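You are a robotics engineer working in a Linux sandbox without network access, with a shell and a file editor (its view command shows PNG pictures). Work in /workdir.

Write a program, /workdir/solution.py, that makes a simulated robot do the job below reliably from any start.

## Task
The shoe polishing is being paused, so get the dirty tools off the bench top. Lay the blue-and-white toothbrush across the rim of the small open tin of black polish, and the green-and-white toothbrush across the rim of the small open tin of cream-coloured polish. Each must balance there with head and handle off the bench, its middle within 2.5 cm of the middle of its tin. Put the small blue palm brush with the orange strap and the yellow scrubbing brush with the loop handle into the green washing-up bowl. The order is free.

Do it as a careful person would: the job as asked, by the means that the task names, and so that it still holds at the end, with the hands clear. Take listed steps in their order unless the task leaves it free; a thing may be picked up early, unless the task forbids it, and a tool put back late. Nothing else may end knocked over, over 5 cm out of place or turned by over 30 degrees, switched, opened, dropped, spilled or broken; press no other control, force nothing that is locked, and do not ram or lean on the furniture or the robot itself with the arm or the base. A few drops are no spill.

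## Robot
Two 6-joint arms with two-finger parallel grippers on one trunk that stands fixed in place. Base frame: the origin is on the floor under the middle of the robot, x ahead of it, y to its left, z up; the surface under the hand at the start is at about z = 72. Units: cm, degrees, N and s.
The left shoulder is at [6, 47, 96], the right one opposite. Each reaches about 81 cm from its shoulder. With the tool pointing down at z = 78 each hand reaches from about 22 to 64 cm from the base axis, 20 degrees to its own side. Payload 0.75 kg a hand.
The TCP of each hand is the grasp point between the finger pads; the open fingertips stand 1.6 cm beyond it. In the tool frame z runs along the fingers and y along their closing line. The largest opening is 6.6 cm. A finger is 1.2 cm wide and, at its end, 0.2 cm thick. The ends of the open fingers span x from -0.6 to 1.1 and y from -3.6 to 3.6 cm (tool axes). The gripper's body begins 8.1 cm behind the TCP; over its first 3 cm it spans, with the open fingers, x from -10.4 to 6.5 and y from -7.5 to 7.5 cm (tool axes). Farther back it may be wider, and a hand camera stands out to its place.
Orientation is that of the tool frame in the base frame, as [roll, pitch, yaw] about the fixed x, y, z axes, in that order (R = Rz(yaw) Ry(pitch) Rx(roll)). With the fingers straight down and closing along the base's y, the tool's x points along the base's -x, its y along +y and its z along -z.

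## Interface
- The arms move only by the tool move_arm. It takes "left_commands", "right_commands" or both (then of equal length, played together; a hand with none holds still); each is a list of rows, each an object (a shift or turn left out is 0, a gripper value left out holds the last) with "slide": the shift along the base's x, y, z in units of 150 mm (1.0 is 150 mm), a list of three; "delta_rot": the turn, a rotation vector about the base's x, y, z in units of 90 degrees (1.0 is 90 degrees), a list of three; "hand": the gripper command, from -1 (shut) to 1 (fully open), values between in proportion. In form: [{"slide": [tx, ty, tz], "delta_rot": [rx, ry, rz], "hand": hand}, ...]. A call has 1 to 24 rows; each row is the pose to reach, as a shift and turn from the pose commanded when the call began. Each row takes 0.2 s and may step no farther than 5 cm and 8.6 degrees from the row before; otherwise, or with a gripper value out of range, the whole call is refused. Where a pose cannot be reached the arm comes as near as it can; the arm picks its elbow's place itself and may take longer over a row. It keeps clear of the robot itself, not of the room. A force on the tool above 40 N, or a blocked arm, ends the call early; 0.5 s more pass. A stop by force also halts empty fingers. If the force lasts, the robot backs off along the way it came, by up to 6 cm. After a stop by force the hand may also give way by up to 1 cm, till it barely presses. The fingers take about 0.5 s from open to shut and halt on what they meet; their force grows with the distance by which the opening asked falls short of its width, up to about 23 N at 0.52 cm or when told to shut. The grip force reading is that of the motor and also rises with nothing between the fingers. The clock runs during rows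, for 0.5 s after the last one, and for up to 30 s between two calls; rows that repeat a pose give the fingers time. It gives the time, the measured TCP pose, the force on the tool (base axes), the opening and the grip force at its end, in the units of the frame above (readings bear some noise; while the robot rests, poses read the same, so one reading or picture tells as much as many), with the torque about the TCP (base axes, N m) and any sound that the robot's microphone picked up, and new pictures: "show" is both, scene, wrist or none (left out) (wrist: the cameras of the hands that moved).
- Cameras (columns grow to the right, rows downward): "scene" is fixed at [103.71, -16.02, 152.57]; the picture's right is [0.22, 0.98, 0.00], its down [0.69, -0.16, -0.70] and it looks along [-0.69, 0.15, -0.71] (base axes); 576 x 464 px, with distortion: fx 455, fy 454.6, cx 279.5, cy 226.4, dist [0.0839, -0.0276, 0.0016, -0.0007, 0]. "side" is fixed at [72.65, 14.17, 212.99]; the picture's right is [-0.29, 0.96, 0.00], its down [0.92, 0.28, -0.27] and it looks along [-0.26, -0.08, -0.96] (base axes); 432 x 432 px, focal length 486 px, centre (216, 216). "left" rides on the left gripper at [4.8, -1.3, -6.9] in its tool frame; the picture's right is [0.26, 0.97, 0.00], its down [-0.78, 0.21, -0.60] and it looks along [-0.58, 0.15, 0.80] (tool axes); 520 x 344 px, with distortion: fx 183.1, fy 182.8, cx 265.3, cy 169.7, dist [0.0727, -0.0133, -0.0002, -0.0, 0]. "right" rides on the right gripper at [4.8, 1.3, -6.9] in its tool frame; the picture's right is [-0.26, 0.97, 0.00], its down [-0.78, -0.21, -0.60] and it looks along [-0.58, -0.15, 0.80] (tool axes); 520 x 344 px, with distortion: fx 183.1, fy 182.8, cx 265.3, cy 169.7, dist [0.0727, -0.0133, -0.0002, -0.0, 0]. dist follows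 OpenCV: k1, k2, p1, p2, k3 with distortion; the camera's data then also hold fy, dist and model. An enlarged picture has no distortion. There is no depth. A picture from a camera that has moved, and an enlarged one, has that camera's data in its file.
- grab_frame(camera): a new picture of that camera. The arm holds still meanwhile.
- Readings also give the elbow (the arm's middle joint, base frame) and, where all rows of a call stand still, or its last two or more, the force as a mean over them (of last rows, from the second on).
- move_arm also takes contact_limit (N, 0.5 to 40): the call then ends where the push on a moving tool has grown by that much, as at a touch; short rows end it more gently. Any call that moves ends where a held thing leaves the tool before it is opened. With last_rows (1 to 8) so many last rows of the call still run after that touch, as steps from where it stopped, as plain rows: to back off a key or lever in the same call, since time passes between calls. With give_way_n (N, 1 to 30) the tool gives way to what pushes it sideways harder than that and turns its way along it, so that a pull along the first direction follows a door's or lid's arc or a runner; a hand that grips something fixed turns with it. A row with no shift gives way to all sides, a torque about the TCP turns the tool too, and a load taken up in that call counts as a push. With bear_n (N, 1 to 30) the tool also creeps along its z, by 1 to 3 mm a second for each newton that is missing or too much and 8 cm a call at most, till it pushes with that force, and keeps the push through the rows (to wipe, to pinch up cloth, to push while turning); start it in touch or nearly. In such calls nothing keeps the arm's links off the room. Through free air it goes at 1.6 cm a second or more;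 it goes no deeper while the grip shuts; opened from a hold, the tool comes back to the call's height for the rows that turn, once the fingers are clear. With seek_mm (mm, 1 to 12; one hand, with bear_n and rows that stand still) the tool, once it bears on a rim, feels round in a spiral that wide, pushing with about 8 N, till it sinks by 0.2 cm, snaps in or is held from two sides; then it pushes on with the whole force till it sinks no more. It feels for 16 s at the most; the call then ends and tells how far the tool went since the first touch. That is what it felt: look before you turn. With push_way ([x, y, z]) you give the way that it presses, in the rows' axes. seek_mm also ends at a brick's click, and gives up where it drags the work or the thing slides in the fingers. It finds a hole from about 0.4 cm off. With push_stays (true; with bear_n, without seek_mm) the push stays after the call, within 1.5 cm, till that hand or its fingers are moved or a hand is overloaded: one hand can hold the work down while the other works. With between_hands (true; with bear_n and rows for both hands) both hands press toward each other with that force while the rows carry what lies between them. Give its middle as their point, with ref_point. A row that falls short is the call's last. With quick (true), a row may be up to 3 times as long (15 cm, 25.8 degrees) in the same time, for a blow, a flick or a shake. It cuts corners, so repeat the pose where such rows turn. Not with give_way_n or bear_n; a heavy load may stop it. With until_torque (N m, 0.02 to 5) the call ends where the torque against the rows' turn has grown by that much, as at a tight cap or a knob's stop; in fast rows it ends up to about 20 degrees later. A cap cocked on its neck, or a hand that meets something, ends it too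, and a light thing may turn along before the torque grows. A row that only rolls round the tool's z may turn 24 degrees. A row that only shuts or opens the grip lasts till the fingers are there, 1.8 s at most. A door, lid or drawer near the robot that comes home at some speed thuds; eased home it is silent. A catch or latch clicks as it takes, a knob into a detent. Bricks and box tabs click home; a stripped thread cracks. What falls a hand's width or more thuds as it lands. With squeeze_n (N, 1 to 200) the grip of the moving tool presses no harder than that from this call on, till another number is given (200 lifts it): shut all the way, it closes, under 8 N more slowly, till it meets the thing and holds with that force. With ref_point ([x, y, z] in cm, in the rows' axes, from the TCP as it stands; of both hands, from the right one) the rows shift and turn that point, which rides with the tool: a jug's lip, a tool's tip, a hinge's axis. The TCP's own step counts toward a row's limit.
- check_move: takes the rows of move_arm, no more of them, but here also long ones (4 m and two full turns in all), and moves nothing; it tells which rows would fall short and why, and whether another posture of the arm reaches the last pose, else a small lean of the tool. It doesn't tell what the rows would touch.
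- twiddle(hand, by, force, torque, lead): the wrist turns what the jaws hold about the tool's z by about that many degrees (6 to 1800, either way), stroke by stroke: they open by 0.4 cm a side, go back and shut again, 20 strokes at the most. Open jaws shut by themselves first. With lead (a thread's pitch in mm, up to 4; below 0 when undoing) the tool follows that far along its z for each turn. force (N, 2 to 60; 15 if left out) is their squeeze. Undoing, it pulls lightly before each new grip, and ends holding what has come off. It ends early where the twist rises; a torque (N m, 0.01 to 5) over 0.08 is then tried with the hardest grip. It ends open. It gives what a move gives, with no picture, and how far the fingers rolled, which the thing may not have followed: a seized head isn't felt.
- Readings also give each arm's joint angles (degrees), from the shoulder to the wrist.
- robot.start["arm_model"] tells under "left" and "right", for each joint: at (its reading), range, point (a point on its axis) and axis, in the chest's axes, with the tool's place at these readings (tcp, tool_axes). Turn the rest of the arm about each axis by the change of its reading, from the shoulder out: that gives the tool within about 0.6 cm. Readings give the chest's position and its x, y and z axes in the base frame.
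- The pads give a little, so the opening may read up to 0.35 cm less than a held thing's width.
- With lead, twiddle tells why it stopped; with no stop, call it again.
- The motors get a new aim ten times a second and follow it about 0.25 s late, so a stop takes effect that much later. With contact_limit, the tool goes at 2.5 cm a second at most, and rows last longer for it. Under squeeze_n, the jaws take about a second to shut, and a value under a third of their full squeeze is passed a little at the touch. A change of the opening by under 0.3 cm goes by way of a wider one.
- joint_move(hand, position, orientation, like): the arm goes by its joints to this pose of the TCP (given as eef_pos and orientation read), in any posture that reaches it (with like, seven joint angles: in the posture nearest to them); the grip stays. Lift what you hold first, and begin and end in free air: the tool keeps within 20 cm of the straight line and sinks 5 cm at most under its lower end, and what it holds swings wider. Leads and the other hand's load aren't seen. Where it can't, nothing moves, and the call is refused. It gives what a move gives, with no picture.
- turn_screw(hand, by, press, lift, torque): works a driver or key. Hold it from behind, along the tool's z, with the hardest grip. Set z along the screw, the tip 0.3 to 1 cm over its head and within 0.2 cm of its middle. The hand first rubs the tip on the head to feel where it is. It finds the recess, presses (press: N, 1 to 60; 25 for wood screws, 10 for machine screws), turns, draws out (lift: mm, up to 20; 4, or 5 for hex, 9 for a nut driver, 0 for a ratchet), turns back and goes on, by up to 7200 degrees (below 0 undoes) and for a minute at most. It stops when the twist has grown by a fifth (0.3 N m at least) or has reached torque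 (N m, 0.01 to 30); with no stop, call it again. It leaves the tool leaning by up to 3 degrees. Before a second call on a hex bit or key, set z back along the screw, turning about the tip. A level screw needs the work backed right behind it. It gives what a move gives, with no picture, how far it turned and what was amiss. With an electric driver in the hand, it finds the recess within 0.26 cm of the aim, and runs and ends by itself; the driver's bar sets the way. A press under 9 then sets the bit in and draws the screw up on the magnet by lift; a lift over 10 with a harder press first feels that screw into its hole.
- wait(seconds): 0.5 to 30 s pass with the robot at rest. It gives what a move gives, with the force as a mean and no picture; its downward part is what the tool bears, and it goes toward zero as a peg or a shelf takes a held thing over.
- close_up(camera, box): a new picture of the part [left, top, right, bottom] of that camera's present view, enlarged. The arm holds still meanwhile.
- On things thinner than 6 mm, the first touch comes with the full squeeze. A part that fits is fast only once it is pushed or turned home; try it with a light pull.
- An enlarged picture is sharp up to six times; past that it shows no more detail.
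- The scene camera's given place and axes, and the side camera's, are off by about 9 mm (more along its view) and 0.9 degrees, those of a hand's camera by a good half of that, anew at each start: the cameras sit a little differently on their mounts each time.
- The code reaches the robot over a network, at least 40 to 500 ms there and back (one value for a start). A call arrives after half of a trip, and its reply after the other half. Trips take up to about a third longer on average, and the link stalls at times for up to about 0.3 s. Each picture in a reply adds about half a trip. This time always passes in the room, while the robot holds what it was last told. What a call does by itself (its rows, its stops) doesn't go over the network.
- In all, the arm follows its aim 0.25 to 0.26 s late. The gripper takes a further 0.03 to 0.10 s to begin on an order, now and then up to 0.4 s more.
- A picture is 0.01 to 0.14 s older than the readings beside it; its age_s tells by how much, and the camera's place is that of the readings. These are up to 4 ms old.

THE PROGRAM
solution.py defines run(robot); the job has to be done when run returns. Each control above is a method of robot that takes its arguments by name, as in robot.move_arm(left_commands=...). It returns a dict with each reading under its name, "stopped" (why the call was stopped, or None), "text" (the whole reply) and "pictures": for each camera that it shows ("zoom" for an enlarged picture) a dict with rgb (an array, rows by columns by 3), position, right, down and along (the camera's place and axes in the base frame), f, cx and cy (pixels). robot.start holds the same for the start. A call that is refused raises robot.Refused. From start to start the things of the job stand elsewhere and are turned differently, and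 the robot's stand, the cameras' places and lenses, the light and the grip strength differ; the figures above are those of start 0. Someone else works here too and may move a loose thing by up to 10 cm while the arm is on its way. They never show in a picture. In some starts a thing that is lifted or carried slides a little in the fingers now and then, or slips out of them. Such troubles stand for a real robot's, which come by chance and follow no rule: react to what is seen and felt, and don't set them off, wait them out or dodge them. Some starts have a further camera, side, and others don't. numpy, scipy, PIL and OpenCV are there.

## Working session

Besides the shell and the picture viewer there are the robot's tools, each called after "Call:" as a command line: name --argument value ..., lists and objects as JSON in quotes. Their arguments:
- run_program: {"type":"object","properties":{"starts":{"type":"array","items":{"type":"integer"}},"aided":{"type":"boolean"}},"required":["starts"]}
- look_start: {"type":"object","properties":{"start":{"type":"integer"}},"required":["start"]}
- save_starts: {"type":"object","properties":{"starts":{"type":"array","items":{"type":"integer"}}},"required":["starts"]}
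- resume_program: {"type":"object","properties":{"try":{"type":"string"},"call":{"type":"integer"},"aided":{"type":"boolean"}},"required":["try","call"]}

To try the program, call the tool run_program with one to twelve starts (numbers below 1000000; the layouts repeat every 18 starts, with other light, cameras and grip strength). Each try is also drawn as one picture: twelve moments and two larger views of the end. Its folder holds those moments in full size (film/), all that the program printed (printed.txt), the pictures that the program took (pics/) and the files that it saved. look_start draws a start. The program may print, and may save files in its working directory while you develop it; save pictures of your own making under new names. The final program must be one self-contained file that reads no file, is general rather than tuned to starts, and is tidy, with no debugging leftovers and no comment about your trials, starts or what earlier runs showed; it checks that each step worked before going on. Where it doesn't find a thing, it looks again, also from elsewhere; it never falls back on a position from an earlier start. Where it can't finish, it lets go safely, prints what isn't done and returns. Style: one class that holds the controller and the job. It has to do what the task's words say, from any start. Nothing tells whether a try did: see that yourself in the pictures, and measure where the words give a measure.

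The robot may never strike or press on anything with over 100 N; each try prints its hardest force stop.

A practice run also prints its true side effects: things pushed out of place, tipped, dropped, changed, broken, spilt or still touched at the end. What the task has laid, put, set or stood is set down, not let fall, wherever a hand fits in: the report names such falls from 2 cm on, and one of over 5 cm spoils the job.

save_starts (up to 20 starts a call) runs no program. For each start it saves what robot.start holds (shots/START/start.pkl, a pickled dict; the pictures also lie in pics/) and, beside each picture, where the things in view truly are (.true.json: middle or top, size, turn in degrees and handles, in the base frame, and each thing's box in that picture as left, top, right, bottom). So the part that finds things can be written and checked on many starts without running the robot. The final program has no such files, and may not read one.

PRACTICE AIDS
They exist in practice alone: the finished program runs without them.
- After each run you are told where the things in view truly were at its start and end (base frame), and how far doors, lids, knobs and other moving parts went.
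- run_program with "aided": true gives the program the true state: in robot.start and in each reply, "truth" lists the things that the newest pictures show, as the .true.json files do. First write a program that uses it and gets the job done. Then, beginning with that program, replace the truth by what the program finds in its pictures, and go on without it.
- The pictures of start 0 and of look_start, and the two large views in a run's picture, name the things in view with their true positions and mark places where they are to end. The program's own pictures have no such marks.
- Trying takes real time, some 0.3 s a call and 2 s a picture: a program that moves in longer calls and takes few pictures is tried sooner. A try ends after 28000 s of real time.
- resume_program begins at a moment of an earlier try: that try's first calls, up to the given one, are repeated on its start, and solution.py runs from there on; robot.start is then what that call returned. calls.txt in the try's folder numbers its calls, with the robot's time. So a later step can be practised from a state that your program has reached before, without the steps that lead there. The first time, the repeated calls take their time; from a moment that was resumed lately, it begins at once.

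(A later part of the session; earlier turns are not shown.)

```bash
cd /workdir && sed -n 1,400p src/f_job.py
```

```text
# ------------------------------------------------------------------ the controller and the job

CAMERA_ERROR = np.array([.9, .9, .9, .8, .8, .8])       # spread of a fixed camera's turn and shift
ARM_ERROR = np.array([3, 3, 3, .4, .4, .25])            # and of an arm's reading,
ARM_MEMORY = np.array([600, 600, 600, 200, 200, 200])   # which changes over so long a way
OPEN = 6.6
LOW, HIGH = 4.0, 9.0    # the last look is LOW above the grasp, the one before it HIGH farther back
BALANCE = -.6           # the point along a toothbrush that goes over the middle of its tin
CELLS = np.arange(10, 90), np.arange(-70, 70)


class Job:
    """Drives the arms through the job. A step that fails raises RuntimeError and is tried again."""

    def __init__(self, robot):
        self.robot, self.state = robot, robot.start
        self.arms = {hand: arm_of(robot.start, hand) for hand in SIDE}
        self.fixed = sorted(camera for camera in robot.start["pictures"] if camera not in SIDE)
        self.things = {name: SimpleNamespace(name=name, shape=model, origin=None, yaw=0.0, lie=np.eye(3),
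                                             done=False, trouble="it has moved")
                       for name, model in SHAPES.items()}
        self.bowl = self.things["bowl"]
        self.hand = self.load = self.grasp = None
        self.white, self.mounts, self.bare, self.clutter = {}, {}, None, None
        sources = self.fixed + list(SIDE)
        self.slots = {name: 6 * i + np.arange(6) for i, name in enumerate(sources)}
        self.slots.update({name: 6 * len(sources) + 3 * i + np.arange(3) for i, name in enumerate(SHAPES)})
        spread = np.concatenate([ARM_ERROR if name in SIDE else CAMERA_ERROR for name in sources]
                                + [np.ones(3 * len(SHAPES))])
        self.estimate, self.covariance = np.zeros(len(spread)), np.diag(spread ** 2)

    # -------------------------------------------------------------- what is where

    def reading(self, hand):
        return (np.array(self.state[hand + "_eef_pos"], float),
                Rotation.from_euler("xyz", self.state[hand + "_orientation"], degrees=True).as_matrix())

    def width(self, hand):
        return self.state[hand + "_gripper_width"]

    def frame(self, hand, tcp, axes):
        """The axes that swing with an arm, in which its error is steadiest."""
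        arm = self.arms[hand]
        return about(2, heading(tcp - arm.tool * axes[..., 2] - arm.shoulder))

    def error(self, source, frame):
        """The turn and the shift from a source's given pose to its true one."""
        error = self.estimate[self.slots[source]]
        return rotation(frame @ error[:3]), frame @ error[3:]

    def pose(self, hand):
        tcp, axes = self.reading(hand)
        turn, shift = self.error(hand, self.frame(hand, tcp, axes))
        return tcp + shift, turn @ axes

    def as_read(self, hand, tcp, axes):
        turn, shift = self.error(hand, self.frame(hand, tcp, axes))
        return tcp - shift, np.swapaxes(turn, -1, -2) @ axes

    def drift(self, hand, way):
        """An arm's error is less well known after it has moved."""
        slot, keep = self.slots[hand], np.exp(-way / ARM_MEMORY)
        self.estimate[slot] *= keep
        self.covariance[slot] *= keep[:, None]
        self.covariance[:, slot] *= keep
        self.covariance[slot, slot] += (1 - keep ** 2) * ARM_ERROR ** 2

    def reset(self, thing, origin, yaw):
        """Forgets where a thing was."""
        slot = self.slots[thing.name]
        thing.origin, thing.yaw = np.array(origin, float), yaw
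        self.estimate[slot] = origin[0], origin[1], yaw
        self.covariance[slot] = self.covariance[:, slot] = 0
        self.covariance[slot, slot] = 30 ** 2

    def fuse(self, rows, residual, noise):
        gain = self.covariance @ rows.T @ np.linalg.inv(rows @ self.covariance @ rows.T + noise)
        self.estimate += gain @ residual
        self.covariance -= gain @ rows @ self.covariance
        self.covariance = (self.covariance + self.covariance.T) / 2
        for thing in self.standing():
            thing.origin[0], thing.origin[1], thing.yaw = self.estimate[self.slots[thing.name]]

    def register(self, thing, fit, view, may_have_moved):
        """Takes in a sighting, which also tells of the error of the camera that made it."""
        model, source = thing.shape, self.slots[view.source]
        spot = fit.origin + model.level * UP
        ray = spot - view.eye
        flatten = np.c_[np.eye(2), -ray[:2] / ray[2]]
        along, across, _ = about(2, fit.yaw).T
        rows = np.zeros((3, len(self.estimate)))
        rows[:, self.slots[thing.name]] = np.eye(3)
        rows[:2, source[:3]] = flatten @ np.radians(np.cross(np.eye(3), spot - view.pivot)) @ view.frame
        rows[:2, source[3:]] = -flatten @ view.frame
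        rows[2, source[:3]] = across[:2] @ flatten @ np.cross(np.eye(3), along) @ view.frame
        doubt = np.hypot(model.doubt, view.doubt * np.linalg.norm(ray)) * (1 + 8 * max(.8 - fit.quality, 0))
        doubt *= (1 if may_have_moved else 2) / np.sqrt(fit.visible)
        noise = np.zeros((3, 3))
        noise[:2, :2] = doubt ** 2 * flatten @ flatten.T
        noise[2, 2] = (1 + np.degrees(doubt / model.slabs[0][0])) ** 2 if model.period else 1e6
        residual = np.zeros(3)
        if thing.origin is not None:
            residual[:] = *(fit.origin - thing.origin)[:2], wrap(fit.yaw - thing.yaw, model.period or 1)
        if thing.origin is None or residual @ np.linalg.solve(rows @ self.covariance @ rows.T + noise, residual) > 16:
            if not may_have_moved:
                return False
            self.reset(thing, fit.origin, fit.yaw)
            residual[:] = 0
        thing.origin[2] = fit.origin[2]
        self.fuse(rows, residual, noise)
        return True

    def standing(self, but=None):
        """The things whose places are known and that aren't in a hand."""
        return [thing for thing in self.things.values()
                if thing.origin is not None and thing is not self.load and thing is not but]

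    def in_bowl(self, point):
        bowl = self.bowl
        return bowl.origin is not None and box_distance((point - bowl.origin) @ about(2, bowl.yaw), 14, 10, 5) < 0

    def support(self, thing, point):
        """The height at which a thing would rest at a place."""
        if thing.name not in GOALS:
            return BENCH
        goal = self.things[GOALS[thing.name]]
        if goal is not self.bowl and goal.origin is not None and np.hypot(*(point - goal.origin)[:2]) < 4.5:
            return BENCH + goal.shape.top
        return BENCH + BOWL_FLOOR * self.in_bowl(point)

    # -------------------------------------------------------------- looking

    def view_of(self, camera, picture):
        view = make_view(picture)
        view.source, view.white = camera, self.white[camera]
        view.pivot, view.frame, view.doubt = view.eye, np.eye(3), .003
        if camera in SIDE:
            tcp, axes = self.reading(camera)
            view.eye = view.eye + axes @ self.mounts[camera]
            view.pivot, view.frame, view.doubt = tcp, self.frame(camera, tcp, axes), .008
        return view

    def grab(self, camera):
        return self.view_of(camera, self.robot.grab_frame(camera=camera)["pictures"][camera])

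    def aligned(self, view):
        """A view with its camera where it is now thought to have been."""
        turn, shift = self.error(view.source, view.frame)
        return SimpleNamespace(**{**vars(view), "eye": view.pivot + shift + turn @ (view.eye - view.pivot),
                                  "axes": view.axes @ turn.T, "pivot": view.pivot + shift})

    def unhidden(self, view, thing):
        """Where in a view nothing known may stand in front of a thing."""
        known = view.known.copy()
        top = thing.shape.top + (BENCH if thing.origin is None else thing.origin[2])
        inside = thing.origin is not None and self.in_bowl(thing.origin)
        if self.bowl.origin is not None and thing is not self.bowl and not (inside and self.in_bowl(view.eye)):
            paint(known, view, placed(self.bowl, np.vstack([BOWL_RIM, BOWL_FOOT])), 0, 1)
            if inside or GOALS.get(thing.name) == "bowl":
                paint(known, view, placed(self.bowl, BOWL_MOUTH), 1)
        for other in self.things.values():
            if other.origin is not None and other is not thing and other is not self.bowl \
                    and other.origin[2] + other.shape.top > top + .8:
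                for body, _ in other.shape.parts:
                    paint(known, view, placed(other, body), 0, 3)
        for hand in SIDE:
            tcp, axes = self.pose(hand)
            if hand == view.source:
                for body in finger_bodies(self.width(hand)):
                    paint(known, view, body @ axes.T + tcp, 0, 2)
                continue
            spheres = np.vstack(hand_spheres(hand, self.width(hand)))
            spheres[:, :3] = spheres[:, :3] @ axes.T + tcp
            forearm = beads([(spheres[-1, :3], self.state[hand + "_elbow"], 3.5)])
            for *centre, radius in np.vstack([spheres, forearm]):
                paint(known, view, centre + (radius + .5) * unit(grid(*[[-1, 0, 1]] * 3)), 0)
        return known & view.known

    def search(self, thing, view, radius=None):
        """The best match of a thing in a view: within a radius of where it was, or anywhere in reach."""
        seen = self.aligned(view)
        known = self.unhidden(seen, thing)
        if radius:
            z = self.support(thing, thing.origin)
            fits = locate(seen, known, thing.shape, thing.origin, radius, z, expected=thing.yaw)
        else:
            z = BENCH
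            fits = locate(seen, known, thing.shape, (44, 0), 26 if thing is self.bowl else 64)
        for fit in fits:
            if self.support(thing, fit.origin) != z:
                again = locate(seen, known, thing.shape, fit.origin, 4, self.support(thing, fit.origin), expected=fit.yaw)
                fit = again[0] if again else fit
            if not self.taken(thing, fit):
                fit.view = seen
                return fit
        return None

    def taken(self, thing, fit):
        """Whether a match lies where another thing of the same height is known to be."""
        return any(other.shape.top == thing.shape.top and distance_to(other, hull_points(thing.shape) @ about(
            2, fit.yaw).T + fit.origin).min() < -.3 for other in self.standing(but=thing))

    def see(self, thing, views, radius=None):
        """Takes in the best sighting of a thing that some views give, if there is one."""
        fits = [fit for fit in (self.search(thing, view, radius) for view in views) if fit]
        if fits:
            fit = max(fits, key=lambda fit: fit.score)
            self.register(thing, fit, fit.view, may_have_moved=True)
        return bool(fits)

    def glance(self, view, but=None):
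        """Takes in the things that a view shows well and about where they are expected."""
        for thing in self.standing(but):
            seen = self.aligned(view)
            ray = thing.origin + thing.shape.level * UP - seen.eye
            known = self.unhidden(seen, thing)
            shown = sample(known, project(seen, placed(thing, hull_points(thing.shape)))).mean()
            if unit(ray)[2] < -.45 and shown > .4:
                yaws = thing.yaw + np.array([-6, 0, 6] if thing.shape.period else [0])
                for fit in locate(seen, known, thing.shape, thing.origin, 4.9, thing.origin[2], yaws,
                                  expected=thing.yaw)[:1]:
                    if fit.visible > .5 and fit.quality > .65:
                        self.register(thing, fit, seen, may_have_moved=False)
        bottle = self.things["spray bottle"]
        if bottle.origin is None:
            self.see(bottle, [view])

    def look(self, camera, thing):
        """Takes a new picture and finds a thing in it near where it was."""
        view = self.grab(camera)
        found = self.see(thing, [view], 14)
        self.glance(view, but=thing)
        return found

    def grasp_on(self, thing):
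        tcp, axes = self.pose(self.hand)
        own = about(2, thing.yaw) @ thing.lie
        return SimpleNamespace(tcp=(tcp - thing.origin) @ own, axes=own.T @ axes, cost=0.0,
                               roll=posture(self.arms[self.hand], *self.reading(self.hand)).roll)

    def fixed_views(self):
        """Views by the fixed cameras: whole, and enlarged on each half of the bench."""
        views = []
        for camera in self.fixed:
            view = self.grab(camera)
            views.append(view)
            height, width = view.known.shape
            for y in (-30, 30):
                corner = project(self.aligned(view), [42, y, BENCH]) - [width / 4, height / 4]
                left, top = np.clip(corner, 0, [width / 2, height / 2]).astype(int).tolist()
                box = [left, top, left + width // 2, top + height // 2]
                views.append(self.view_of(camera, self.robot.close_up(camera=camera, box=box)["pictures"]["zoom"]))
        return views

    def view_from(self, hand, place):
        """A view by an empty hand from high over a place."""
        self.use(hand)
        shoulder = self.arms[hand].shoulder
        out = np.r_[place[:2], shoulder[2]] - shoulder
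        tcp = shoulder + unit(out) * np.clip(np.linalg.norm(out) - 2, 24, 48)
        tcp[2] = BENCH + 28
        self.travel(hand, tcp, about(2, heading(out)) @ DOWN)
        return self.grab(hand)

    def viewpoints(self, thing):
        """Groups of views and the radius to search in them: near a thing's last place first, then all over."""
        if thing.origin is not None and self.hand and not self.load:
            yield [self.view_from(self.hand, thing.origin)], 18
            self.park(self.hand)
        yield self.fixed_views(), None
        for hand, side in SIDE.items() if not self.load else ():
            for x, y in ((30, 42), (32, 22), (54, 32), (42, 4)):
                yield [self.view_from(hand, (x, y * side))], None

    def find(self, thing):
        for views, radius in self.viewpoints(thing):
            if self.see(thing, views, radius):
                self.glance(views[0], but=thing)
                return
        raise RuntimeError(f"the {thing.name} can't be seen")

    def survey(self):
        """Calibrates the cameras, and finds the things and the bare bench in the first pictures."""
        for camera, picture in self.state["pictures"].items():
            view = make_view(picture)
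            self.white[camera] = bench_colour(view)
            if camera in SIDE:
                self.mounts[camera] = mount_error(view, *self.reading(camera), self.width(camera))
        views = [self.view_of(camera, self.state["pictures"][camera]) for camera in self.fixed + list(SIDE)]
        for view in views[:len(self.fixed)]:
            self.glance(view)
            for thing in self.things.values():
                if thing.origin is None:
                    self.see(thing, [view])
            if self.bare is None:
                self.bare = view, self.bare_pixels(view)
        for view in views[len(self.fixed):]:
            self.glance(view)

    def bare_pixels(self, view):
        """Where a view shows the bench or a known thing."""
        seen = self.aligned(view)
        bare = (features(seen, 1.5)[1]["bench"] > .3).astype(np.uint8) | (1 - view.known)
        for thing in self.standing():
            paint(bare, seen, placed(thing, hull_points(thing.shape)), 1, 4)
        return bare

    def map_clutter(self):
        """For each cell of the bench, the distance to whatever else lies there."""
        view, bare = self.bare
        cells = grid(*CELLS, [BENCH])
        taken = (sample(1 - bare, project(self.aligned(view), cells)) > 0) & (cells[:, 0] > EDGE + 8)
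        taken = cv2.morphologyEx(taken.reshape(len(CELLS[0]), -1).astype(np.uint8), cv2.MORPH_OPEN, np.ones((3, 3)))
        taken = cv2.morphologyEx(taken, cv2.MORPH_CLOSE, cv2.getStructuringElement(cv2.MORPH_ELLIPSE, (11, 11)))
        self.clutter = cv2.distanceTransform(1 - taken, cv2.DIST_L2, 5) - .5

    # -------------------------------------------------------------- choosing poses

    def clutter_gap(self, points):
        i, j = (np.clip(np.rint(points[..., k] - c[0]), 0, len(c) - 1).astype(int) for k, c in enumerate(CELLS))
        return prism_distance(self.clutter[i, j], points[..., 2] - BENCH - CLUTTER_HEIGHT)

    def pose_cost(self, hand, tcp, axes, width, spared=(), carried=False):
        """Cost of tool poses for reach and clearance. The fingers may come close to spared things."""
        arm = posture(self.arms[hand], *self.as_read(hand, tcp, axes))
        cost = crowding(arm.margin, 2.5) + .3 * np.maximum(4 - arm.margin, 0) ** 2
        ok = cost < BLOCKED
        if not ok.any():
            return cost
        fingers, body = hand_spheres(hand, width)
        if carried:
            points = (hull_points(self.load.shape) - self.grasp.tcp) @ self.grasp.axes
            body = np.vstack([body, np.c_[points, np.full(len(points), 1.0)]])
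        spheres, n = np.vstack([fingers, body]), len(fingers)
        forearm = arm.wrist[ok, None] + np.array([[.15], [.3], [.45]]) * (arm.elbow - arm.wrist)[ok, None]
        points = np.concatenate([tcp[ok, None] + apply(axes[ok], spheres[:, :3]), forearm], 1).astype(np.float32)
        radii = np.r_[spheres[:, 3], 3.6, 3.6, 3.6]
        finger_gap, body_gap = np.full(len(points), 9.0), (points[..., 2] - BENCH - radii)[:, n:].min(1)
        low, high = points.min((0, 1)), points.max((0, 1))
        for thing in self.standing():
            if np.linalg.norm(np.clip(thing.origin, low, high) - thing.origin) < sum(thing.shape.slabs[-1][::3]) + 7:
                gaps = distance_to(thing, points) - radii
                body_gap = np.minimum(body_gap, gaps[:, n:].min(1))
                if thing.name not in spared:
                    finger_gap = np.minimum(finger_gap, gaps[:, :n].min(1))
        clutter = np.clip(2 - (self.clutter_gap(points) - radii).min(1), 0, 4) ** 2
        cost[ok] += crowding(body_gap, 3) + crowding(finger_gap, 1.5) + .5 * clutter
        return cost

    def way_cost(self, hand, tcp, axes, way, width, spared, limit=BLOCKED):
        """The worst cost on a way to tool poses, given as (rise, retreat along the tool) pairs."""
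        cost = np.zeros(len(tcp))
        for rise, back in way:
            ok = cost < limit
            if ok.any():
                at = tcp[ok] + rise * UP - back * axes[ok, :, 2]
                cost[ok] = np.maximum(cost[ok], self.pose_cost(hand, at, axes[ok], width, spared))
        return np.where(cost < limit, cost, BLOCKED + cost)

    def take_cost(self, hand, thing, tcp, axes):
        way = [(0, 0), (LOW, 0), (LOW, HIGH / 2), (LOW, HIGH), (2 * LOW, 0)]
        spared = {thing.name, GOALS[thing.name]} - {"bowl"}
        return self.way_cost(hand, tcp, axes, way, thing.shape.grip.opening, spared)

    def ways_to_take(self, hand, thing):
        """The grasps by which a hand can take a thing, cheapest first."""
        ways = grasps(thing.shape)
        tcp, axes = map(np.array, zip(*[tool_pose(thing.origin, thing.yaw, way) for way in ways]))
        rolls = posture(self.arms[hand], tcp, axes).roll
        for way, cost, roll in zip(ways, self.take_cost(hand, thing, tcp, axes), rolls):
            way.cost, way.roll = way.cost + cost, roll
        return sorted((way for way in ways if way.cost < BLOCKED), key=lambda way: way.cost)

    def spots(self, thing, goal):
        """Places for a thing in the bowl, on a tin or (with no goal) on the bare bench, with their costs."""
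        if goal is None:
            x, y, yaws = grid(np.arange(EDGE + 7, 56, 3), span(39, 3), np.arange(0, 360, 30)).T
            origins = np.c_[x, y, np.full(len(x), BENCH)]
        elif goal is self.bowl:
            x, y, yaws = grid(span(9, 1.5), span(6, 1), np.arange(0, 360, 15)).T
            origins, yaws = placed(goal, np.c_[x, y, np.full(len(x), BOWL_FLOOR)]), yaws + goal.yaw
        else:
            yaws = np.arange(0, 360, 10)
            origins = goal.origin + goal.shape.top * UP - BALANCE * about(2, yaws)[..., 0]
        points = origins[:, None] + apply(about(2, yaws), hull_points(thing.shape))
        gap = np.full(len(origins), 9.0)
        for other in self.standing(but=thing):
            if other is not goal:
                gap = np.minimum(gap, distance_to(other, points).min(1))
        if goal is self.bowl:
            local = (points - goal.origin) @ about(2, goal.yaw)
            cost = crowding(np.minimum(gap, -box_distance(local, 12.8, 8.8, 4).max(1)), 1.6)
        elif goal:
            cost = crowding(gap + .5, 2.5) + np.clip(3 - self.clutter_gap(points).min(1), 0, 4) ** 2
        else:
            gap = np.min([gap, self.clutter_gap(points).min(1), points[..., 0].min(1) - EDGE], axis=0)
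            cost = crowding(gap - 1, 2.5) + BLOCKED * self.in_bowl(origins)
        ok = cost < BLOCKED
        return SimpleNamespace(goal=goal, origins=origins[ok], yaws=yaws[ok], cost=cost[ok])
```

```bash
cd /workdir && sed -n 400,762p src/f_job.py
```

```text
        return SimpleNamespace(goal=goal, origins=origins[ok], yaws=yaws[ok], cost=cost[ok])

    def lay_costs(self, hand, thing, spots, grasp, limit=BLOCKED):
        """The cost of setting a thing down at each spot; those over the limit aren't worked out."""
        tcp, axes = tool_pose(spots.origins, spots.yaws, grasp)
        cost = grasp.cost + spots.cost + ((posture(self.arms[hand], tcp, axes).roll - grasp.roll) / 110) ** 2
        ok = cost < limit
        top = self.hover_height(spots.goal)
        way = [(rise, 0) for rise in (0, top, 3, 6, 9, 13) if rise <= top]
        spared = () if spots.goal in (None, self.bowl) else (spots.goal.name,)
        cost[ok] += self.way_cost(hand, tcp[ok], axes[ok], way, thing.shape.grip.opening, spared + (thing.name,),
                                  (limit - cost)[ok])
        return np.where(ok, cost, BLOCKED + cost)

    def hover_height(self, goal):
        return goal.shape.top + 3 if goal is self.bowl else LOW + 1

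    def best_plan(self, thing, spots, ways):
        """The cheapest hand, grasp and spot, given each hand's grasps; None if there is none."""
        best, limit = None, BLOCKED
        for hand, grasp in sorted(((h, g) for h in ways for g in ways[h]), key=lambda way: way[1].cost):
            if grasp.cost < limit and len(spots.cost):
                cost = self.lay_costs(hand, thing, spots, grasp, limit)
                i = cost.argmin()
                if cost[i] < limit:
                    best = SimpleNamespace(hand=hand, grasp=grasp, goal=spots.goal, origin=spots.origins[i],
                                           yaw=spots.yaws[i], cost=cost[i])
                    limit = cost[i]
        return best

    def goal_spots(self, thing):
        """The spots at a thing's goal. In the bowl they leave room for a brush that is yet to come."""
        spots = self.spots(thing, self.things[GOALS[thing.name]])
        for other in self.standing(but=thing):
            if spots.goal is self.bowl and GOALS.get(other.name) == "bowl" and not other.done:
                theirs = self.spots(other, self.bowl)
                costs = np.full(len(theirs.cost), 20.0)
                for hand in SIDE:
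                    for grasp in self.ways_to_take(hand, other)[:10]:
                        costs = np.minimum(costs, self.lay_costs(hand, other, theirs, grasp, 20))
                points = spots.origins[:, None] + apply(about(2, spots.yaws), hull_points(thing.shape))
                room = np.full(len(spots.cost), 20.0)
                for i in np.argsort(costs)[:160]:
                    there = SimpleNamespace(**{**vars(other), "origin": theirs.origins[i], "yaw": theirs.yaws[i]})
                    room = np.minimum(room, costs[i] + crowding(distance_to(there, points).min(1), 1.5))
                spots.cost = spots.cost + room - room.min()
        return spots

    def relay_spots(self, thing, taker):
        """Spots on the bench from which the given hand can take a thing on to its goal."""
        spots, goal = self.spots(thing, None), self.goal_spots(thing)
        onward = np.full(len(spots.cost), BLOCKED)
        for grasp in grasps(thing.shape)[::3]:
            grasp.roll = 0
            cost = self.lay_costs(taker, thing, goal, grasp, 20).min(initial=BLOCKED)
            if cost < BLOCKED:
                tcp, axes = tool_pose(spots.origins, spots.yaws, grasp)
                onward = np.minimum(onward, cost + self.take_cost(taker, thing, tcp, axes))
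        spots.cost = spots.cost + onward
        return spots

    def plan(self, thing):
        """Straight to the goal if a hand can do that with room to spare, else by way of the bench."""
        self.map_clutter()
        ways = {hand: self.ways_to_take(hand, thing) for hand in SIDE}
        best = self.best_plan(thing, self.goal_spots(thing), ways)
        if best is None or best.cost > 30:
            for giver, taker in (("left", "right"), ("right", "left")):
                if ways[giver]:
                    relay = self.best_plan(thing, self.relay_spots(thing, taker), {giver: ways[giver]})
                    if relay and (best is None or relay.cost + 15 < best.cost):
                        best = relay
        if best is None:
            raise RuntimeError(f"no way to move the {thing.name} is clear")
        return best

    # -------------------------------------------------------------- moving

    def send(self, hand, rows):
        before = self.reading(hand)
        self.state = self.robot.move_arm(**{hand + "_commands": rows})
        after = self.reading(hand)
        self.drift(hand, np.linalg.norm(after[0] - before[0]) + .3 * np.linalg.norm(rotvec(after[1] @ before[1].T)))
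        if self.load and hand == self.hand:
            thing, (tcp, axes) = self.load, self.pose(hand)
            own = axes @ self.grasp.axes.T
            thing.origin, thing.yaw = tcp - own @ self.grasp.tcp, heading(own[:, 0])
            thing.lie = about(2, -thing.yaw) @ own
            if self.width(hand) < .4:
                self.let_go()
                raise RuntimeError(f"the {thing.name} slipped out of the fingers")
        if self.state["stopped"]:
            raise RuntimeError(self.state["stopped"])

    def follow(self, hand, tcps, axes, pace=3.0):
        """Leads the tool along straight lines through poses."""
        steps = [self.reading(hand)]
        for tcp, turned in zip(*self.as_read(hand, np.reshape(tcps, (-1, 3)), np.reshape(axes, (-1, 3, 3)))):
            last, last_axes = steps[-1]
            turn = rotvec(turned @ last_axes.T)
            n = int(max(np.linalg.norm(tcp - last) / pace, np.linalg.norm(turn) / 7.5)) + 1
            steps += [(last + k * (tcp - last), rotation(k * turn) @ last_axes) for k in np.arange(1, n + 1) / n]
        steps += steps[-1:] * 2
        for i in range(0, len(steps) - 1, 22):
            base, base_axes = steps[i]
            self.send(hand, [{"slide": ((tcp - base) / 15).tolist(),
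                              "delta_rot": (rotvec(turned @ base_axes.T) / 90).tolist()}
                             for tcp, turned in steps[i + 1:i + 23]])

    def settle(self, hand, tcp, axes, within, tries=3):
        """Corrects until the tool is over a place, and not below it."""
        for _ in range(tries):
            now, turned = self.pose(hand)
            if np.hypot(*(tcp - now)[:2]) < within and now[2] > tcp[2] - .7 \
                    and np.linalg.norm(rotvec(axes @ turned.T)) < 2 + 2 * within:
                break
            self.follow(hand, [tcp[0], tcp[1], tcp[2] if now[2] < tcp[2] - .7 else now[2]], axes)

    def rise(self, hand, height):
        tcp, axes = self.pose(hand)
        self.follow(hand, tcp + height * UP, axes, pace=2.0)
        self.settle(hand, tcp + height * UP, axes, 1.0, tries=1)

    def travel(self, hand, tcp, axes):
        """Goes to a pose at the lowest height that is clear, turning the way that the wrist allows."""
        self.map_clutter()
        start, start_axes = self.pose(hand)
        change, tool = axes @ start_axes.T, self.arms[hand].tool
        spin = np.degrees(np.arctan2(change[1, 0] - change[0, 1], change[0, 0] + change[1, 1]))
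        tilt = rotvec(about(2, -spin) @ change)
        routes = []
        for turn in (spin, spin - np.copysign(360, spin)):
            count = max(np.linalg.norm(tcp - start) / 2.8, np.hypot(turn, np.linalg.norm(tilt)) / 6.5)
            share = np.linspace(0, 1, int(count) + 2)
            turned = about(2, share * turn) @ rotation(np.outer(share, tilt)) @ start_axes
            line = np.linspace(start, tcp, len(share))
            path = line + tool * (turned[..., 2] - np.linspace(start_axes[:, 2], axes[:, 2], len(share)))
            for height in np.arange(line[:, 2].min(), max(BENCH + 40, line[:, 2].max() + 1), 2.0):
                path = np.c_[path[:, :2], np.maximum(line[:, 2], height)]
                cost = self.pose_cost(hand, path - UP, turned, self.width(hand), carried=bool(self.load)).max()
                routes.append((cost + .15 * height + abs(turn) / 90, path, turned))
        _, path, turned = min(routes, key=lambda route: route[0])
        if path[0, 2] > start[2] + .3:
            self.rise(hand, path[0, 2] - start[2])
        self.follow(hand, path[1:], turned[1:], pace=4.5)
        if path[-1, 2] > tcp[2] + .3:
            self.settle(hand, path[-1], axes, 1.0, tries=1)
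            self.follow(hand, tcp, axes)

    def lower(self, hand, tcp, axes, beyond):
        """Lowers the tool to a pose, and by as much as `beyond` past it, until it touches.

        Returns how high over the pose it touched, or None."""
        free_force = 5.0
        for _ in range(40):
            left = self.pose(hand)[0][2] - tcp[2]
            if left + beyond < .15:
                break
            step = min(np.clip(left - 1.1, .35, 3.5), left + beyond)
            self.follow(hand, tcp + (left - step) * UP, axes, pace=1.2)
            height, force = self.pose(hand)[0][2] - tcp[2], self.state[hand + "_ft_force"][2]
            if left - height > .45 * step and force < 11:
                free_force = max(free_force, force)
            elif force > (max(free_force + 2.5, 8.5) if step < 1 else 13):
                self.relieve(hand)
                return height
        if self.state[hand + "_ft_force"][2] > 8.5:
            self.relieve(hand)
        return None

    def relieve(self, hand):
        """Eases the tool up until it no longer presses down."""
        for _ in range(4):
            force = self.state[hand + "_ft_force"][2]
            if force < -1:
                break
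            tcp, axes = self.pose(hand)
            self.follow(hand, tcp + (force + 5) / 17 * UP, axes)

    def set_fingers(self, hand, width):
        self.send(hand, [{"hand": 2 * width / OPEN - 1}] * 2)

    def let_go(self):
        thing, self.load = self.load, None
        thing.lie = np.eye(3)
        self.reset(thing, [*thing.origin[:2], self.support(thing, thing.origin)], thing.yaw)

    def park(self, hand):
        self.travel(hand, np.array([33, 45 * SIDE[hand], BENCH + 34]), DOWN)

    def use(self, hand):
        """Makes a hand the working one, with the other out of its way."""
        if self.hand and self.hand != hand:
            self.park(self.hand)
        self.hand = hand

    # -------------------------------------------------------------- the job

    def pick(self, thing, plan):
        hand, grasp, grip = plan.hand, plan.grasp, thing.shape.grip
        self.use(hand)
        self.set_fingers(hand, grip.opening)
        for back, allowed in ((HIGH, 4.0), (0, 1.2)):
            tcp, axes = tool_pose(thing.origin, thing.yaw, grasp)
            if self.take_cost(hand, thing, tcp[None], axes[None])[0] > grasp.cost + 8:
                raise RuntimeError(f"the way to the {thing.name} has changed")
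            (self.travel if back else self.follow)(hand, tcp + LOW * UP - back * axes[:, 2], axes)
            if not self.look(hand, thing):
                raise LookupError(thing)
            now, turned = tool_pose(thing.origin, thing.yaw, grasp)
            if np.hypot(*(now - tcp)[:2]) > allowed or np.linalg.norm(rotvec(turned @ axes.T)) > 8 * allowed:
                raise RuntimeError(f"the {thing.name} has moved")
        tcp, axes = now, turned
        self.settle(hand, tcp + 2 * UP, axes, .2, tries=4)
        to_floor = grip.point[2] - grip.past < .1
        touch = self.lower(hand, tcp, axes, 1.2 if to_floor else 0)
        if touch is not None and touch > .9:
            raise RuntimeError(f"the fingers met something over the {thing.name}")
        self.set_fingers(hand, 0)
        if abs(self.width(hand) - grip.width) > .6:
            raise RuntimeError(f"the fingers missed the {thing.name}")
        self.load, self.grasp = thing, self.grasp_on(thing)
        self.rise(hand, LOW)

    def spot_for_load(self, goal):
        """The best spot for the held thing, as it now sits in the fingers."""
        thing, hand = self.load, self.hand
        self.map_clutter()
        self.grasp = self.grasp_on(thing)
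        spots = self.goal_spots(thing) if goal else self.relay_spots(thing, "left" if hand == "right" else "right")
        plan = self.best_plan(thing, spots, {hand: [self.grasp]})
        if plan is None:
            raise RuntimeError(f"there is no clear place for the {thing.name}")
        return plan

    def set_down(self, plan):
        """Lowers the held thing from over its spot until it rests, lets go and draws back."""
        thing, hand = self.load, self.hand
        tcp, axes = tool_pose(plan.origin, plan.yaw, self.grasp)
        self.settle(hand, tcp + 2 * UP, axes, .4)
        touch = self.lower(hand, tcp, axes, .9 if thing.shape.top < 2 else .4)
        if touch is not None and touch > 3:
            raise RuntimeError(f"the {thing.name} met something on its way down")
        self.let_go()
        self.set_fingers(hand, min(thing.shape.grip.opening, self.width(hand) + 2.2))
        self.rise(hand, LOW + 1)

    def place(self, goal):
        thing, hand = self.load, self.hand
        plan = self.spot_for_load(goal)
        for _ in range(4):
            tcp, axes = tool_pose(plan.origin, plan.yaw, self.grasp)
            self.travel(hand, tcp + self.hover_height(goal) * UP, axes)
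            if goal is None:
                break
            if (goal is self.bowl or not self.look(hand, goal)) and not self.look(self.fixed[0], goal):
                self.find(goal)
            plan = self.spot_for_load(goal)
            now, turned = tool_pose(plan.origin, plan.yaw, self.grasp)
            if np.hypot(*(now - tcp)[:2]) < 2.5 and np.linalg.norm(rotvec(turned @ axes.T)) < 20:
                break
        else:
            raise RuntimeError(f"the {goal.name} isn't where it was")
        self.set_down(plan)
        if not self.look(hand, thing):
            raise LookupError(thing)
        thing.done = self.in_place(thing)

    def in_place(self, thing):
        goal = self.things[GOALS[thing.name]]
        if goal is self.bowl:
            return bool(self.in_bowl(thing.origin))
        along, across, _ = (goal.origin - thing.origin) @ about(2, thing.yaw)
        return along < 1.4 and np.hypot(along, across) < 2.1

    def recover(self):
        """After a failed step: opens an empty hand and lifts the working one clear."""
        if self.hand:
            if not self.load and self.width(self.hand) < 3.5:
                self.set_fingers(self.hand, min(self.width(self.hand) + 2.4, OPEN))
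            if self.pose(self.hand)[0][2] < BENCH + 12:
                self.rise(self.hand, LOW)

    def put_away(self, thing):
        """Brings a thing to its goal, with new tries after whatever goes wrong."""
        goal, lost, trouble = self.things[GOALS[thing.name]], None, None
        for _ in range(8):
            try:
                if trouble:
                    self.recover()
                if not self.load:
                    for needed in (goal, thing):
                        if needed.origin is None or needed is lost:
                            self.find(needed)
                    thing.done, lost = self.in_place(thing), None
                    if thing.done:
                        return
                    plan = self.plan(thing)
                    self.pick(thing, plan)
                self.place(plan.goal)
                trouble = None
                if thing.done:
                    return
            except LookupError as error:
                lost = error.args[0]
                trouble = f"the {lost.name} isn't where it was"
            except (RuntimeError, self.robot.Refused) as error:
                trouble = str(error)
        thing.trouble = trouble or "it doesn't stay in place"

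    def give_up(self):
        """Sets a held thing down on the bare bench or, failing that, on whatever is under it."""
        thing, hand = self.load, self.hand
        plan = self.best_plan(thing, self.spots(thing, None), {hand: [self.grasp]})
        if plan:
            tcp, axes = tool_pose(plan.origin, plan.yaw, self.grasp)
            self.attempt(self.travel, hand, tcp + LOW * UP, axes)
        if self.load:
            tcp, axes = self.pose(hand)
            self.attempt(self.lower, hand, tcp + (BENCH - thing.origin[2]) * UP, axes, 2)
            self.let_go()
        self.recover()

    def attempt(self, step, *arguments):
        """Runs a step without which the job can go on."""
        try:
            step(*arguments)
        except (RuntimeError, self.robot.Refused) as error:
            print("A step failed:", error)

    def review(self):
        """Looks once more, with the hands out of the way, whether what is done has stayed so."""
        views = self.fixed_views()
        for name, goal in GOALS.items():
            thing = self.things[name]
            if thing.done:
                self.see(self.things[goal], views, 14)
                thing.done = self.in_place(thing) if self.see(thing, views, 14) or goal == "bowl" else False

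    def run(self):
        self.survey()
        for hand in SIDE:
            self.attempt(self.park, hand)
            self.glance(self.grab(hand))
        things = [self.things[name] for name in GOALS]
        for _ in range(3):
            for thing in things:
                if not thing.done:
                    self.put_away(thing)
                if self.load:
                    self.attempt(self.give_up)
            if self.hand:
                self.attempt(self.park, self.hand)
            self.review()
            if all(thing.done for thing in things):
                break
        for thing in things:
            if not thing.done:
                print(f"Not done: the {thing.name} isn't at the {GOALS[thing.name]} ({thing.trouble}).")


def run(robot):
    Job(robot).run()
```

```bash
cd /workdir && cat dev/z_debug.py dev/rp.py dev/an.py dev/ed.py dev/build.py; ls; ls runs 2>/dev/null | head -50
```

```text
# ---- development logging
import pickle, traceback, functools, time
np.set_printoptions(suppress=True, precision=2, linewidth=220)
import builtins
_F=open('dbg.txt','w',buffering=1)
def print(*a,**k):
    builtins.print(*a,file=_F)
    if str(a[0]).startswith(('!!','Not done','A step','REVIEW')): builtins.print(*a)
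LOG=[]; TRUE={}; NOTES=[]
_N={'washing up bowl':'bowl','blue palm brush':'palm brush','scrubbing brush':'scrubbing brush','tin of black polish':'black tin','tin of clear polish':'cream tin','shoe cleaner spray':'spray bottle'}
def _truth(r):
    for x in r.get('truth') or []:
        n=_N.get(x['name']) or (('blue toothbrush' if x['centre'][1]>0 else 'green toothbrush') if x['name']=='toothbrush' else None)
        if n and 'centre' in x: TRUE[n]=x
class Proxy:
    def __init__(s,r): s.r=r; s.start=r.start; s.Refused=r.Refused; LOG.append(('start',{},r.start)); _truth(r.start)
    def __getattr__(s,n):
        def call(**kw):
            r=getattr(s.r,n)(**kw); LOG.append((n,kw,r)); _truth(r)
            if n=='move_arm' and (VERBOSE or r['stopped']):
                h='left' if 'left_commands' in kw else 'right'; rows=kw[h+'_commands']
                print('      #%d t%.1f %s n%d d%s ->%s F%s w%.2f %s'%(len(LOG)-1,r['t'],h[0],len(rows),np.array(rows[-1].get('slide',[0,0,0]))*15,r[h+'_eef_pos'],r[h+'_ft_force'],r[h+'_gripper_width'],r['stopped'] or ''))
            return r
        return call
VERBOSE=True
def _wrap(name,after):
    f=getattr(Job,name)
    @functools.wraps(f)
    def g(self,*a,**k):
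        try: r=f(self,*a,**k)
        except (RuntimeError,LookupError) as e:
            if not getattr(e,'told',0): e.told=1; print('!! #%d'%(len(LOG)-1),name,type(e).__name__,getattr(e.args[0],'name',e))
            raise
        if after: after(self,r,*a,**k)
        return r
    setattr(Job,name,g)
def _err(t):
    x=TRUE.get(t.name)
    return '' if not x else 'err %s %.0f tilt %s z %s'%(t.origin[:2]-x['centre'][:2],wrap(t.yaw-x['yaw'],t.shape.period or 1),x.get('tilt'),x['foot_top_z'])
def _note(self,t,view,ok): NOTES.append((len(LOG)-1,view.source,view.eye,view.axes,t.name,None if t.origin is None else t.origin.copy(),t.yaw,t.lie,ok))
def _reg(self,r,t,fit,view,may_have_moved):
    if may_have_moved or not r: print('  #%d seen'%(len(LOG)-1),view.source,t.name,fit.origin,'%.0f q%.2f v%.2f c%.2f'%(fit.yaw,fit.quality,fit.visible,fit.colour),'' if r else 'GATED',_err(t),self.estimate[self.slots[view.source]])
    NOTES.append((len(LOG)-1,view.source,view.eye,view.axes,t.name,fit.origin.copy(),fit.yaw,getattr(fit,'lie',np.eye(3)),may_have_moved))
_wrap('register',_reg)
_wrap('search',lambda s,r,t,v,*a,**k: r or t.name=='spray bottle' or print('  #%d NOT SEEN'%(len(LOG)-1),v.source,t.name,a))
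def _load(s,v,cam):
    if s.load:
        print('  #%d load'%(len(LOG)-1),cam,'at',s.load.origin,'w',s.width(s.hand),_err(s.load)); _note(s,s.load,s.aligned(v),False)
_wrap('grab',_load)
def _plan(s,p,t): print('PLAN',t.name,p.hand,p.goal and p.goal.name,'cost %.1f take %.1f'%(p.cost,p.grasp.cost),p.grasp.tcp,p.grasp.axes[:,2],p.origin,'%.0f'%p.yaw)
_wrap('plan',_plan)
_wrap('spot_for_load',lambda s,p,g: print('  spot cost %.1f'%p.cost,p.origin,'%.0f'%p.yaw))
_wrap('lower',lambda s,r,*a,**k: print('  #%d touch'%(len(LOG)-1),r))
_wrap('pick',lambda s,r,*a: print('  picked, width',s.width(s.hand)))
_wrap('put_away',lambda s,r,t: print('== #%d'%(len(LOG)-1),t.name,'done' if t.done else 'NOT DONE','t',s.state['t'],'cpu %.0f'%time.process_time()))
_wrap('review',lambda s,r: print('REVIEW',[n for n in GOALS if not s.things[n].done]))
for _n in ('place','find','recover','set_down'): _wrap(_n,None)
def run(robot):
    try: Job(Proxy(robot)).run()
    except Exception: print('!!',traceback.format_exc())
    pickle.dump((LOG,NOTES),open('log.pkl','wb'))
import copy
SNAPS=[]
def _snap(name):
    f=getattr(Job,name)
    def g(self,*a,**k):
        st={k2:v for k2,v in self.state.items() if k2 not in ('pictures','text','truth')}
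        view=[x for x in a if hasattr(x,'rgb')][0]
        SNAPS.append(dict(call=len(LOG)-1,fn=name,thing=(a[0].name if name=='search' else self.load.name),radius=(a[2] if len(a)>2 else k.get('radius')),view=view,state=st,
          things={n:{k3:copy.deepcopy(v) for k3,v in vars(t).items() if k3!='shape'} for n,t in self.things.items()},estimate=self.estimate.copy(),covariance=self.covariance.copy(),hand=self.hand,load=self.load and self.load.name,grasp=copy.deepcopy(self.grasp),white=self.white,mounts=self.mounts,truth=copy.deepcopy(TRUE)))
        return f(self,*a,**k)
    setattr(Job,name,g)
_snap('search')
_run=run
def run(robot):
    _run(robot); pickle.dump(SNAPS,open('snaps.pkl','wb'))
"""replay of logged searches"""
import off
from off import *
import glob,copy
def run_dir(a): return sorted(glob.glob(f'/workdir/runs/{a}*'))[-1] if not glob.glob(f'/workdir/runs/{a}') else f'/workdir/runs/{a}'
_c={}
def snaps(a):
    d=run_dir(a)
    if d not in _c: _c.clear(); _c[d]=pickle.load(open(d+'/snaps.pkl','rb')),pickle.load(open(d+'/log.pkl','rb'))[0][0][2]
    return _c[d]
def job(s,start):
    J=Job(SimpleNamespace(start=start)); J.state=s['state']
    for n,t in s['things'].items():
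        for k,v in t.items(): setattr(J.things[n],k,copy.deepcopy(v))
    J.estimate,J.covariance,J.hand,J.grasp,J.white,J.mounts=s['estimate'].copy(),s['covariance'].copy(),s['hand'],s['grasp'],s['white'],s['mounts']
    J.load=s['load'] and J.things[s['load']]
    return J
ALL=[]
_cs=off.colour_share
def _share(view,classes,known,model,fit,lie,unseen):
    ALL.append(fit); return _cs(view,classes,known,model,fit,lie,unseen)
off.colour_share=_share
if __name__=='__main__':
    ims=[];lab=[]
    for a in sys.argv[1:]:
        if ':' in a: d,a=a.split(':')
        S,start=snaps(d)
        for s in [s for s in S if s['call']==int(a) and s['thing']!='spray bottle'][:1]:
            J=job(s,start); t=J.things[s['thing']]; ALL.clear(); f=J.search(t,s['view'],s['radius']); v=J.aligned(s['view']); k=J.unhidden(v,t)
            im=v.rgb[:,:,::-1].copy(); im[k==0]=im[k==0]//2+[70,0,70]; x=s['truth'].get(t.name)
            print(d,a,t.name,'FOUND' if f else 'none',['%s %.0f q%.2f v%.2f c%.2f'%(g.origin[:2]-x['centre'][:2],wrap(g.yaw-x['yaw'],t.shape.period or 1),g.quality,g.visible,g.colour) for g in ALL])
            for g in ALL[::-1]: draw(im,v,t.shape,g,np.eye(3),(0,0,255) if g is f else (0,255,255),1)
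            ims.append(im); lab.append(d+' #'+a)
    sheet(ims,'/workdir/dev/a.png',3,520,344,lab)
from off import *
import glob,re
for pat in sys.argv[1:]:
  for d in sorted(glob.glob(f'/workdir/runs/{pat}*'),key=lambda s:(s.split('_')[0],int(s.split('start')[1]))):
    L,N=pickle.load(open(d+'/log.pkl','rb')); print('---',d.split('/')[-1]); last={}
    for k,(n,kw,r) in enumerate(L):
        for x in r.get('truth') or []:
            nm=tname(x) if 'centre' in x else None
            if nm is None and x['name'] in('sponge','bamboo lacing stick'): nm=x['name']
            if not nm: continue
            if nm in last:
                k0,y=last[nm]; dd=np.array(x['centre'])-y['centre']
                lift=max(x['foot_top_z'][0],y['foot_top_z'][0])>72.2 if 'foot_top_z' in x else 0
                if np.linalg.norm(dd)>(1 if nm in GOALS else .29) and not(nm in GOALS and lift): print('   moved',nm,'#%d-%d'%(k0,k),dd,'yaw %.0f'%wrap(x.get('yaw',0)-y.get('yaw',0)))
            last[nm]=(k,x)
    txt=open(d+'/dbg.txt').read().splitlines()
    print('   touch',[round(float(l.split()[-1]),1) if l.split()[-1]!='None' else None for l in txt if ' touch ' in l])
    print('   plans',[re.search(r'cost \S+ take \S+',l).group(0)[5:].replace(' take ','/') for l in txt if l.startswith('PLAN')])
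    for l in txt:
        m=re.search(r' load .* at \[(.*?)\].* err \[(.*?)\] (\S+) tilt (\S+) z \[(.*?),',l)
        if m:
            at=[float(v) for v in m.group(1).split()]; e=[float(v) for v in m.group(2).split()]; dz=float(m.group(5))-at[2]
            if np.hypot(*e)>.8 or abs(dz)>1.2 or float(m.group(4))>13: print('  ',l[:150])
        if l.startswith('!!') or 'stopped' in l: print('  ',l[:170])
def sub(path, a, b, n=1):
    path='/workdir/src/'+path if '/' not in path else path
    s=open(path).read(); assert s.count(a)>=1, (path,a); assert n==0 or s.count(a)==n,(path,a,s.count(a)); open(path,'w').write(s.replace(a,b))
def between(path, a, b, new):
    path='/workdir/src/'+path if '/' not in path else path
    s=open(path).read(); i=s.index(a); j=s.index(b,i) if b else len(s); open(path,'w').write(s[:i]+new+s[j:])
import sys
s=''.join(open(f'/workdir/src/{n}.py').read() for n in ('a_head','b_geom','c_models','d_vision','e_plan','f_job'))
if 'debug' in sys.argv: s+=open('/workdir/dev/z_debug.py').read()
open('/workdir/solution.py','w').write(s); compile(s,'s','exec'); print(s.count('\n'),'lines')
dev
pics
runs
shots
solution.py
src
start0
002_start0
003_start4
004_start15
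004_start2
005_start0
006_start1
006_start2
006_start3
006_start4
007_start10
007_start11
007_start12
007_start5
007_start6
007_start7
007_start8
007_start9
008_start13
008_start14
008_start15
008_start16
008_start17
008_start18
008_start19
008_start20
008_start21
008_start22
```

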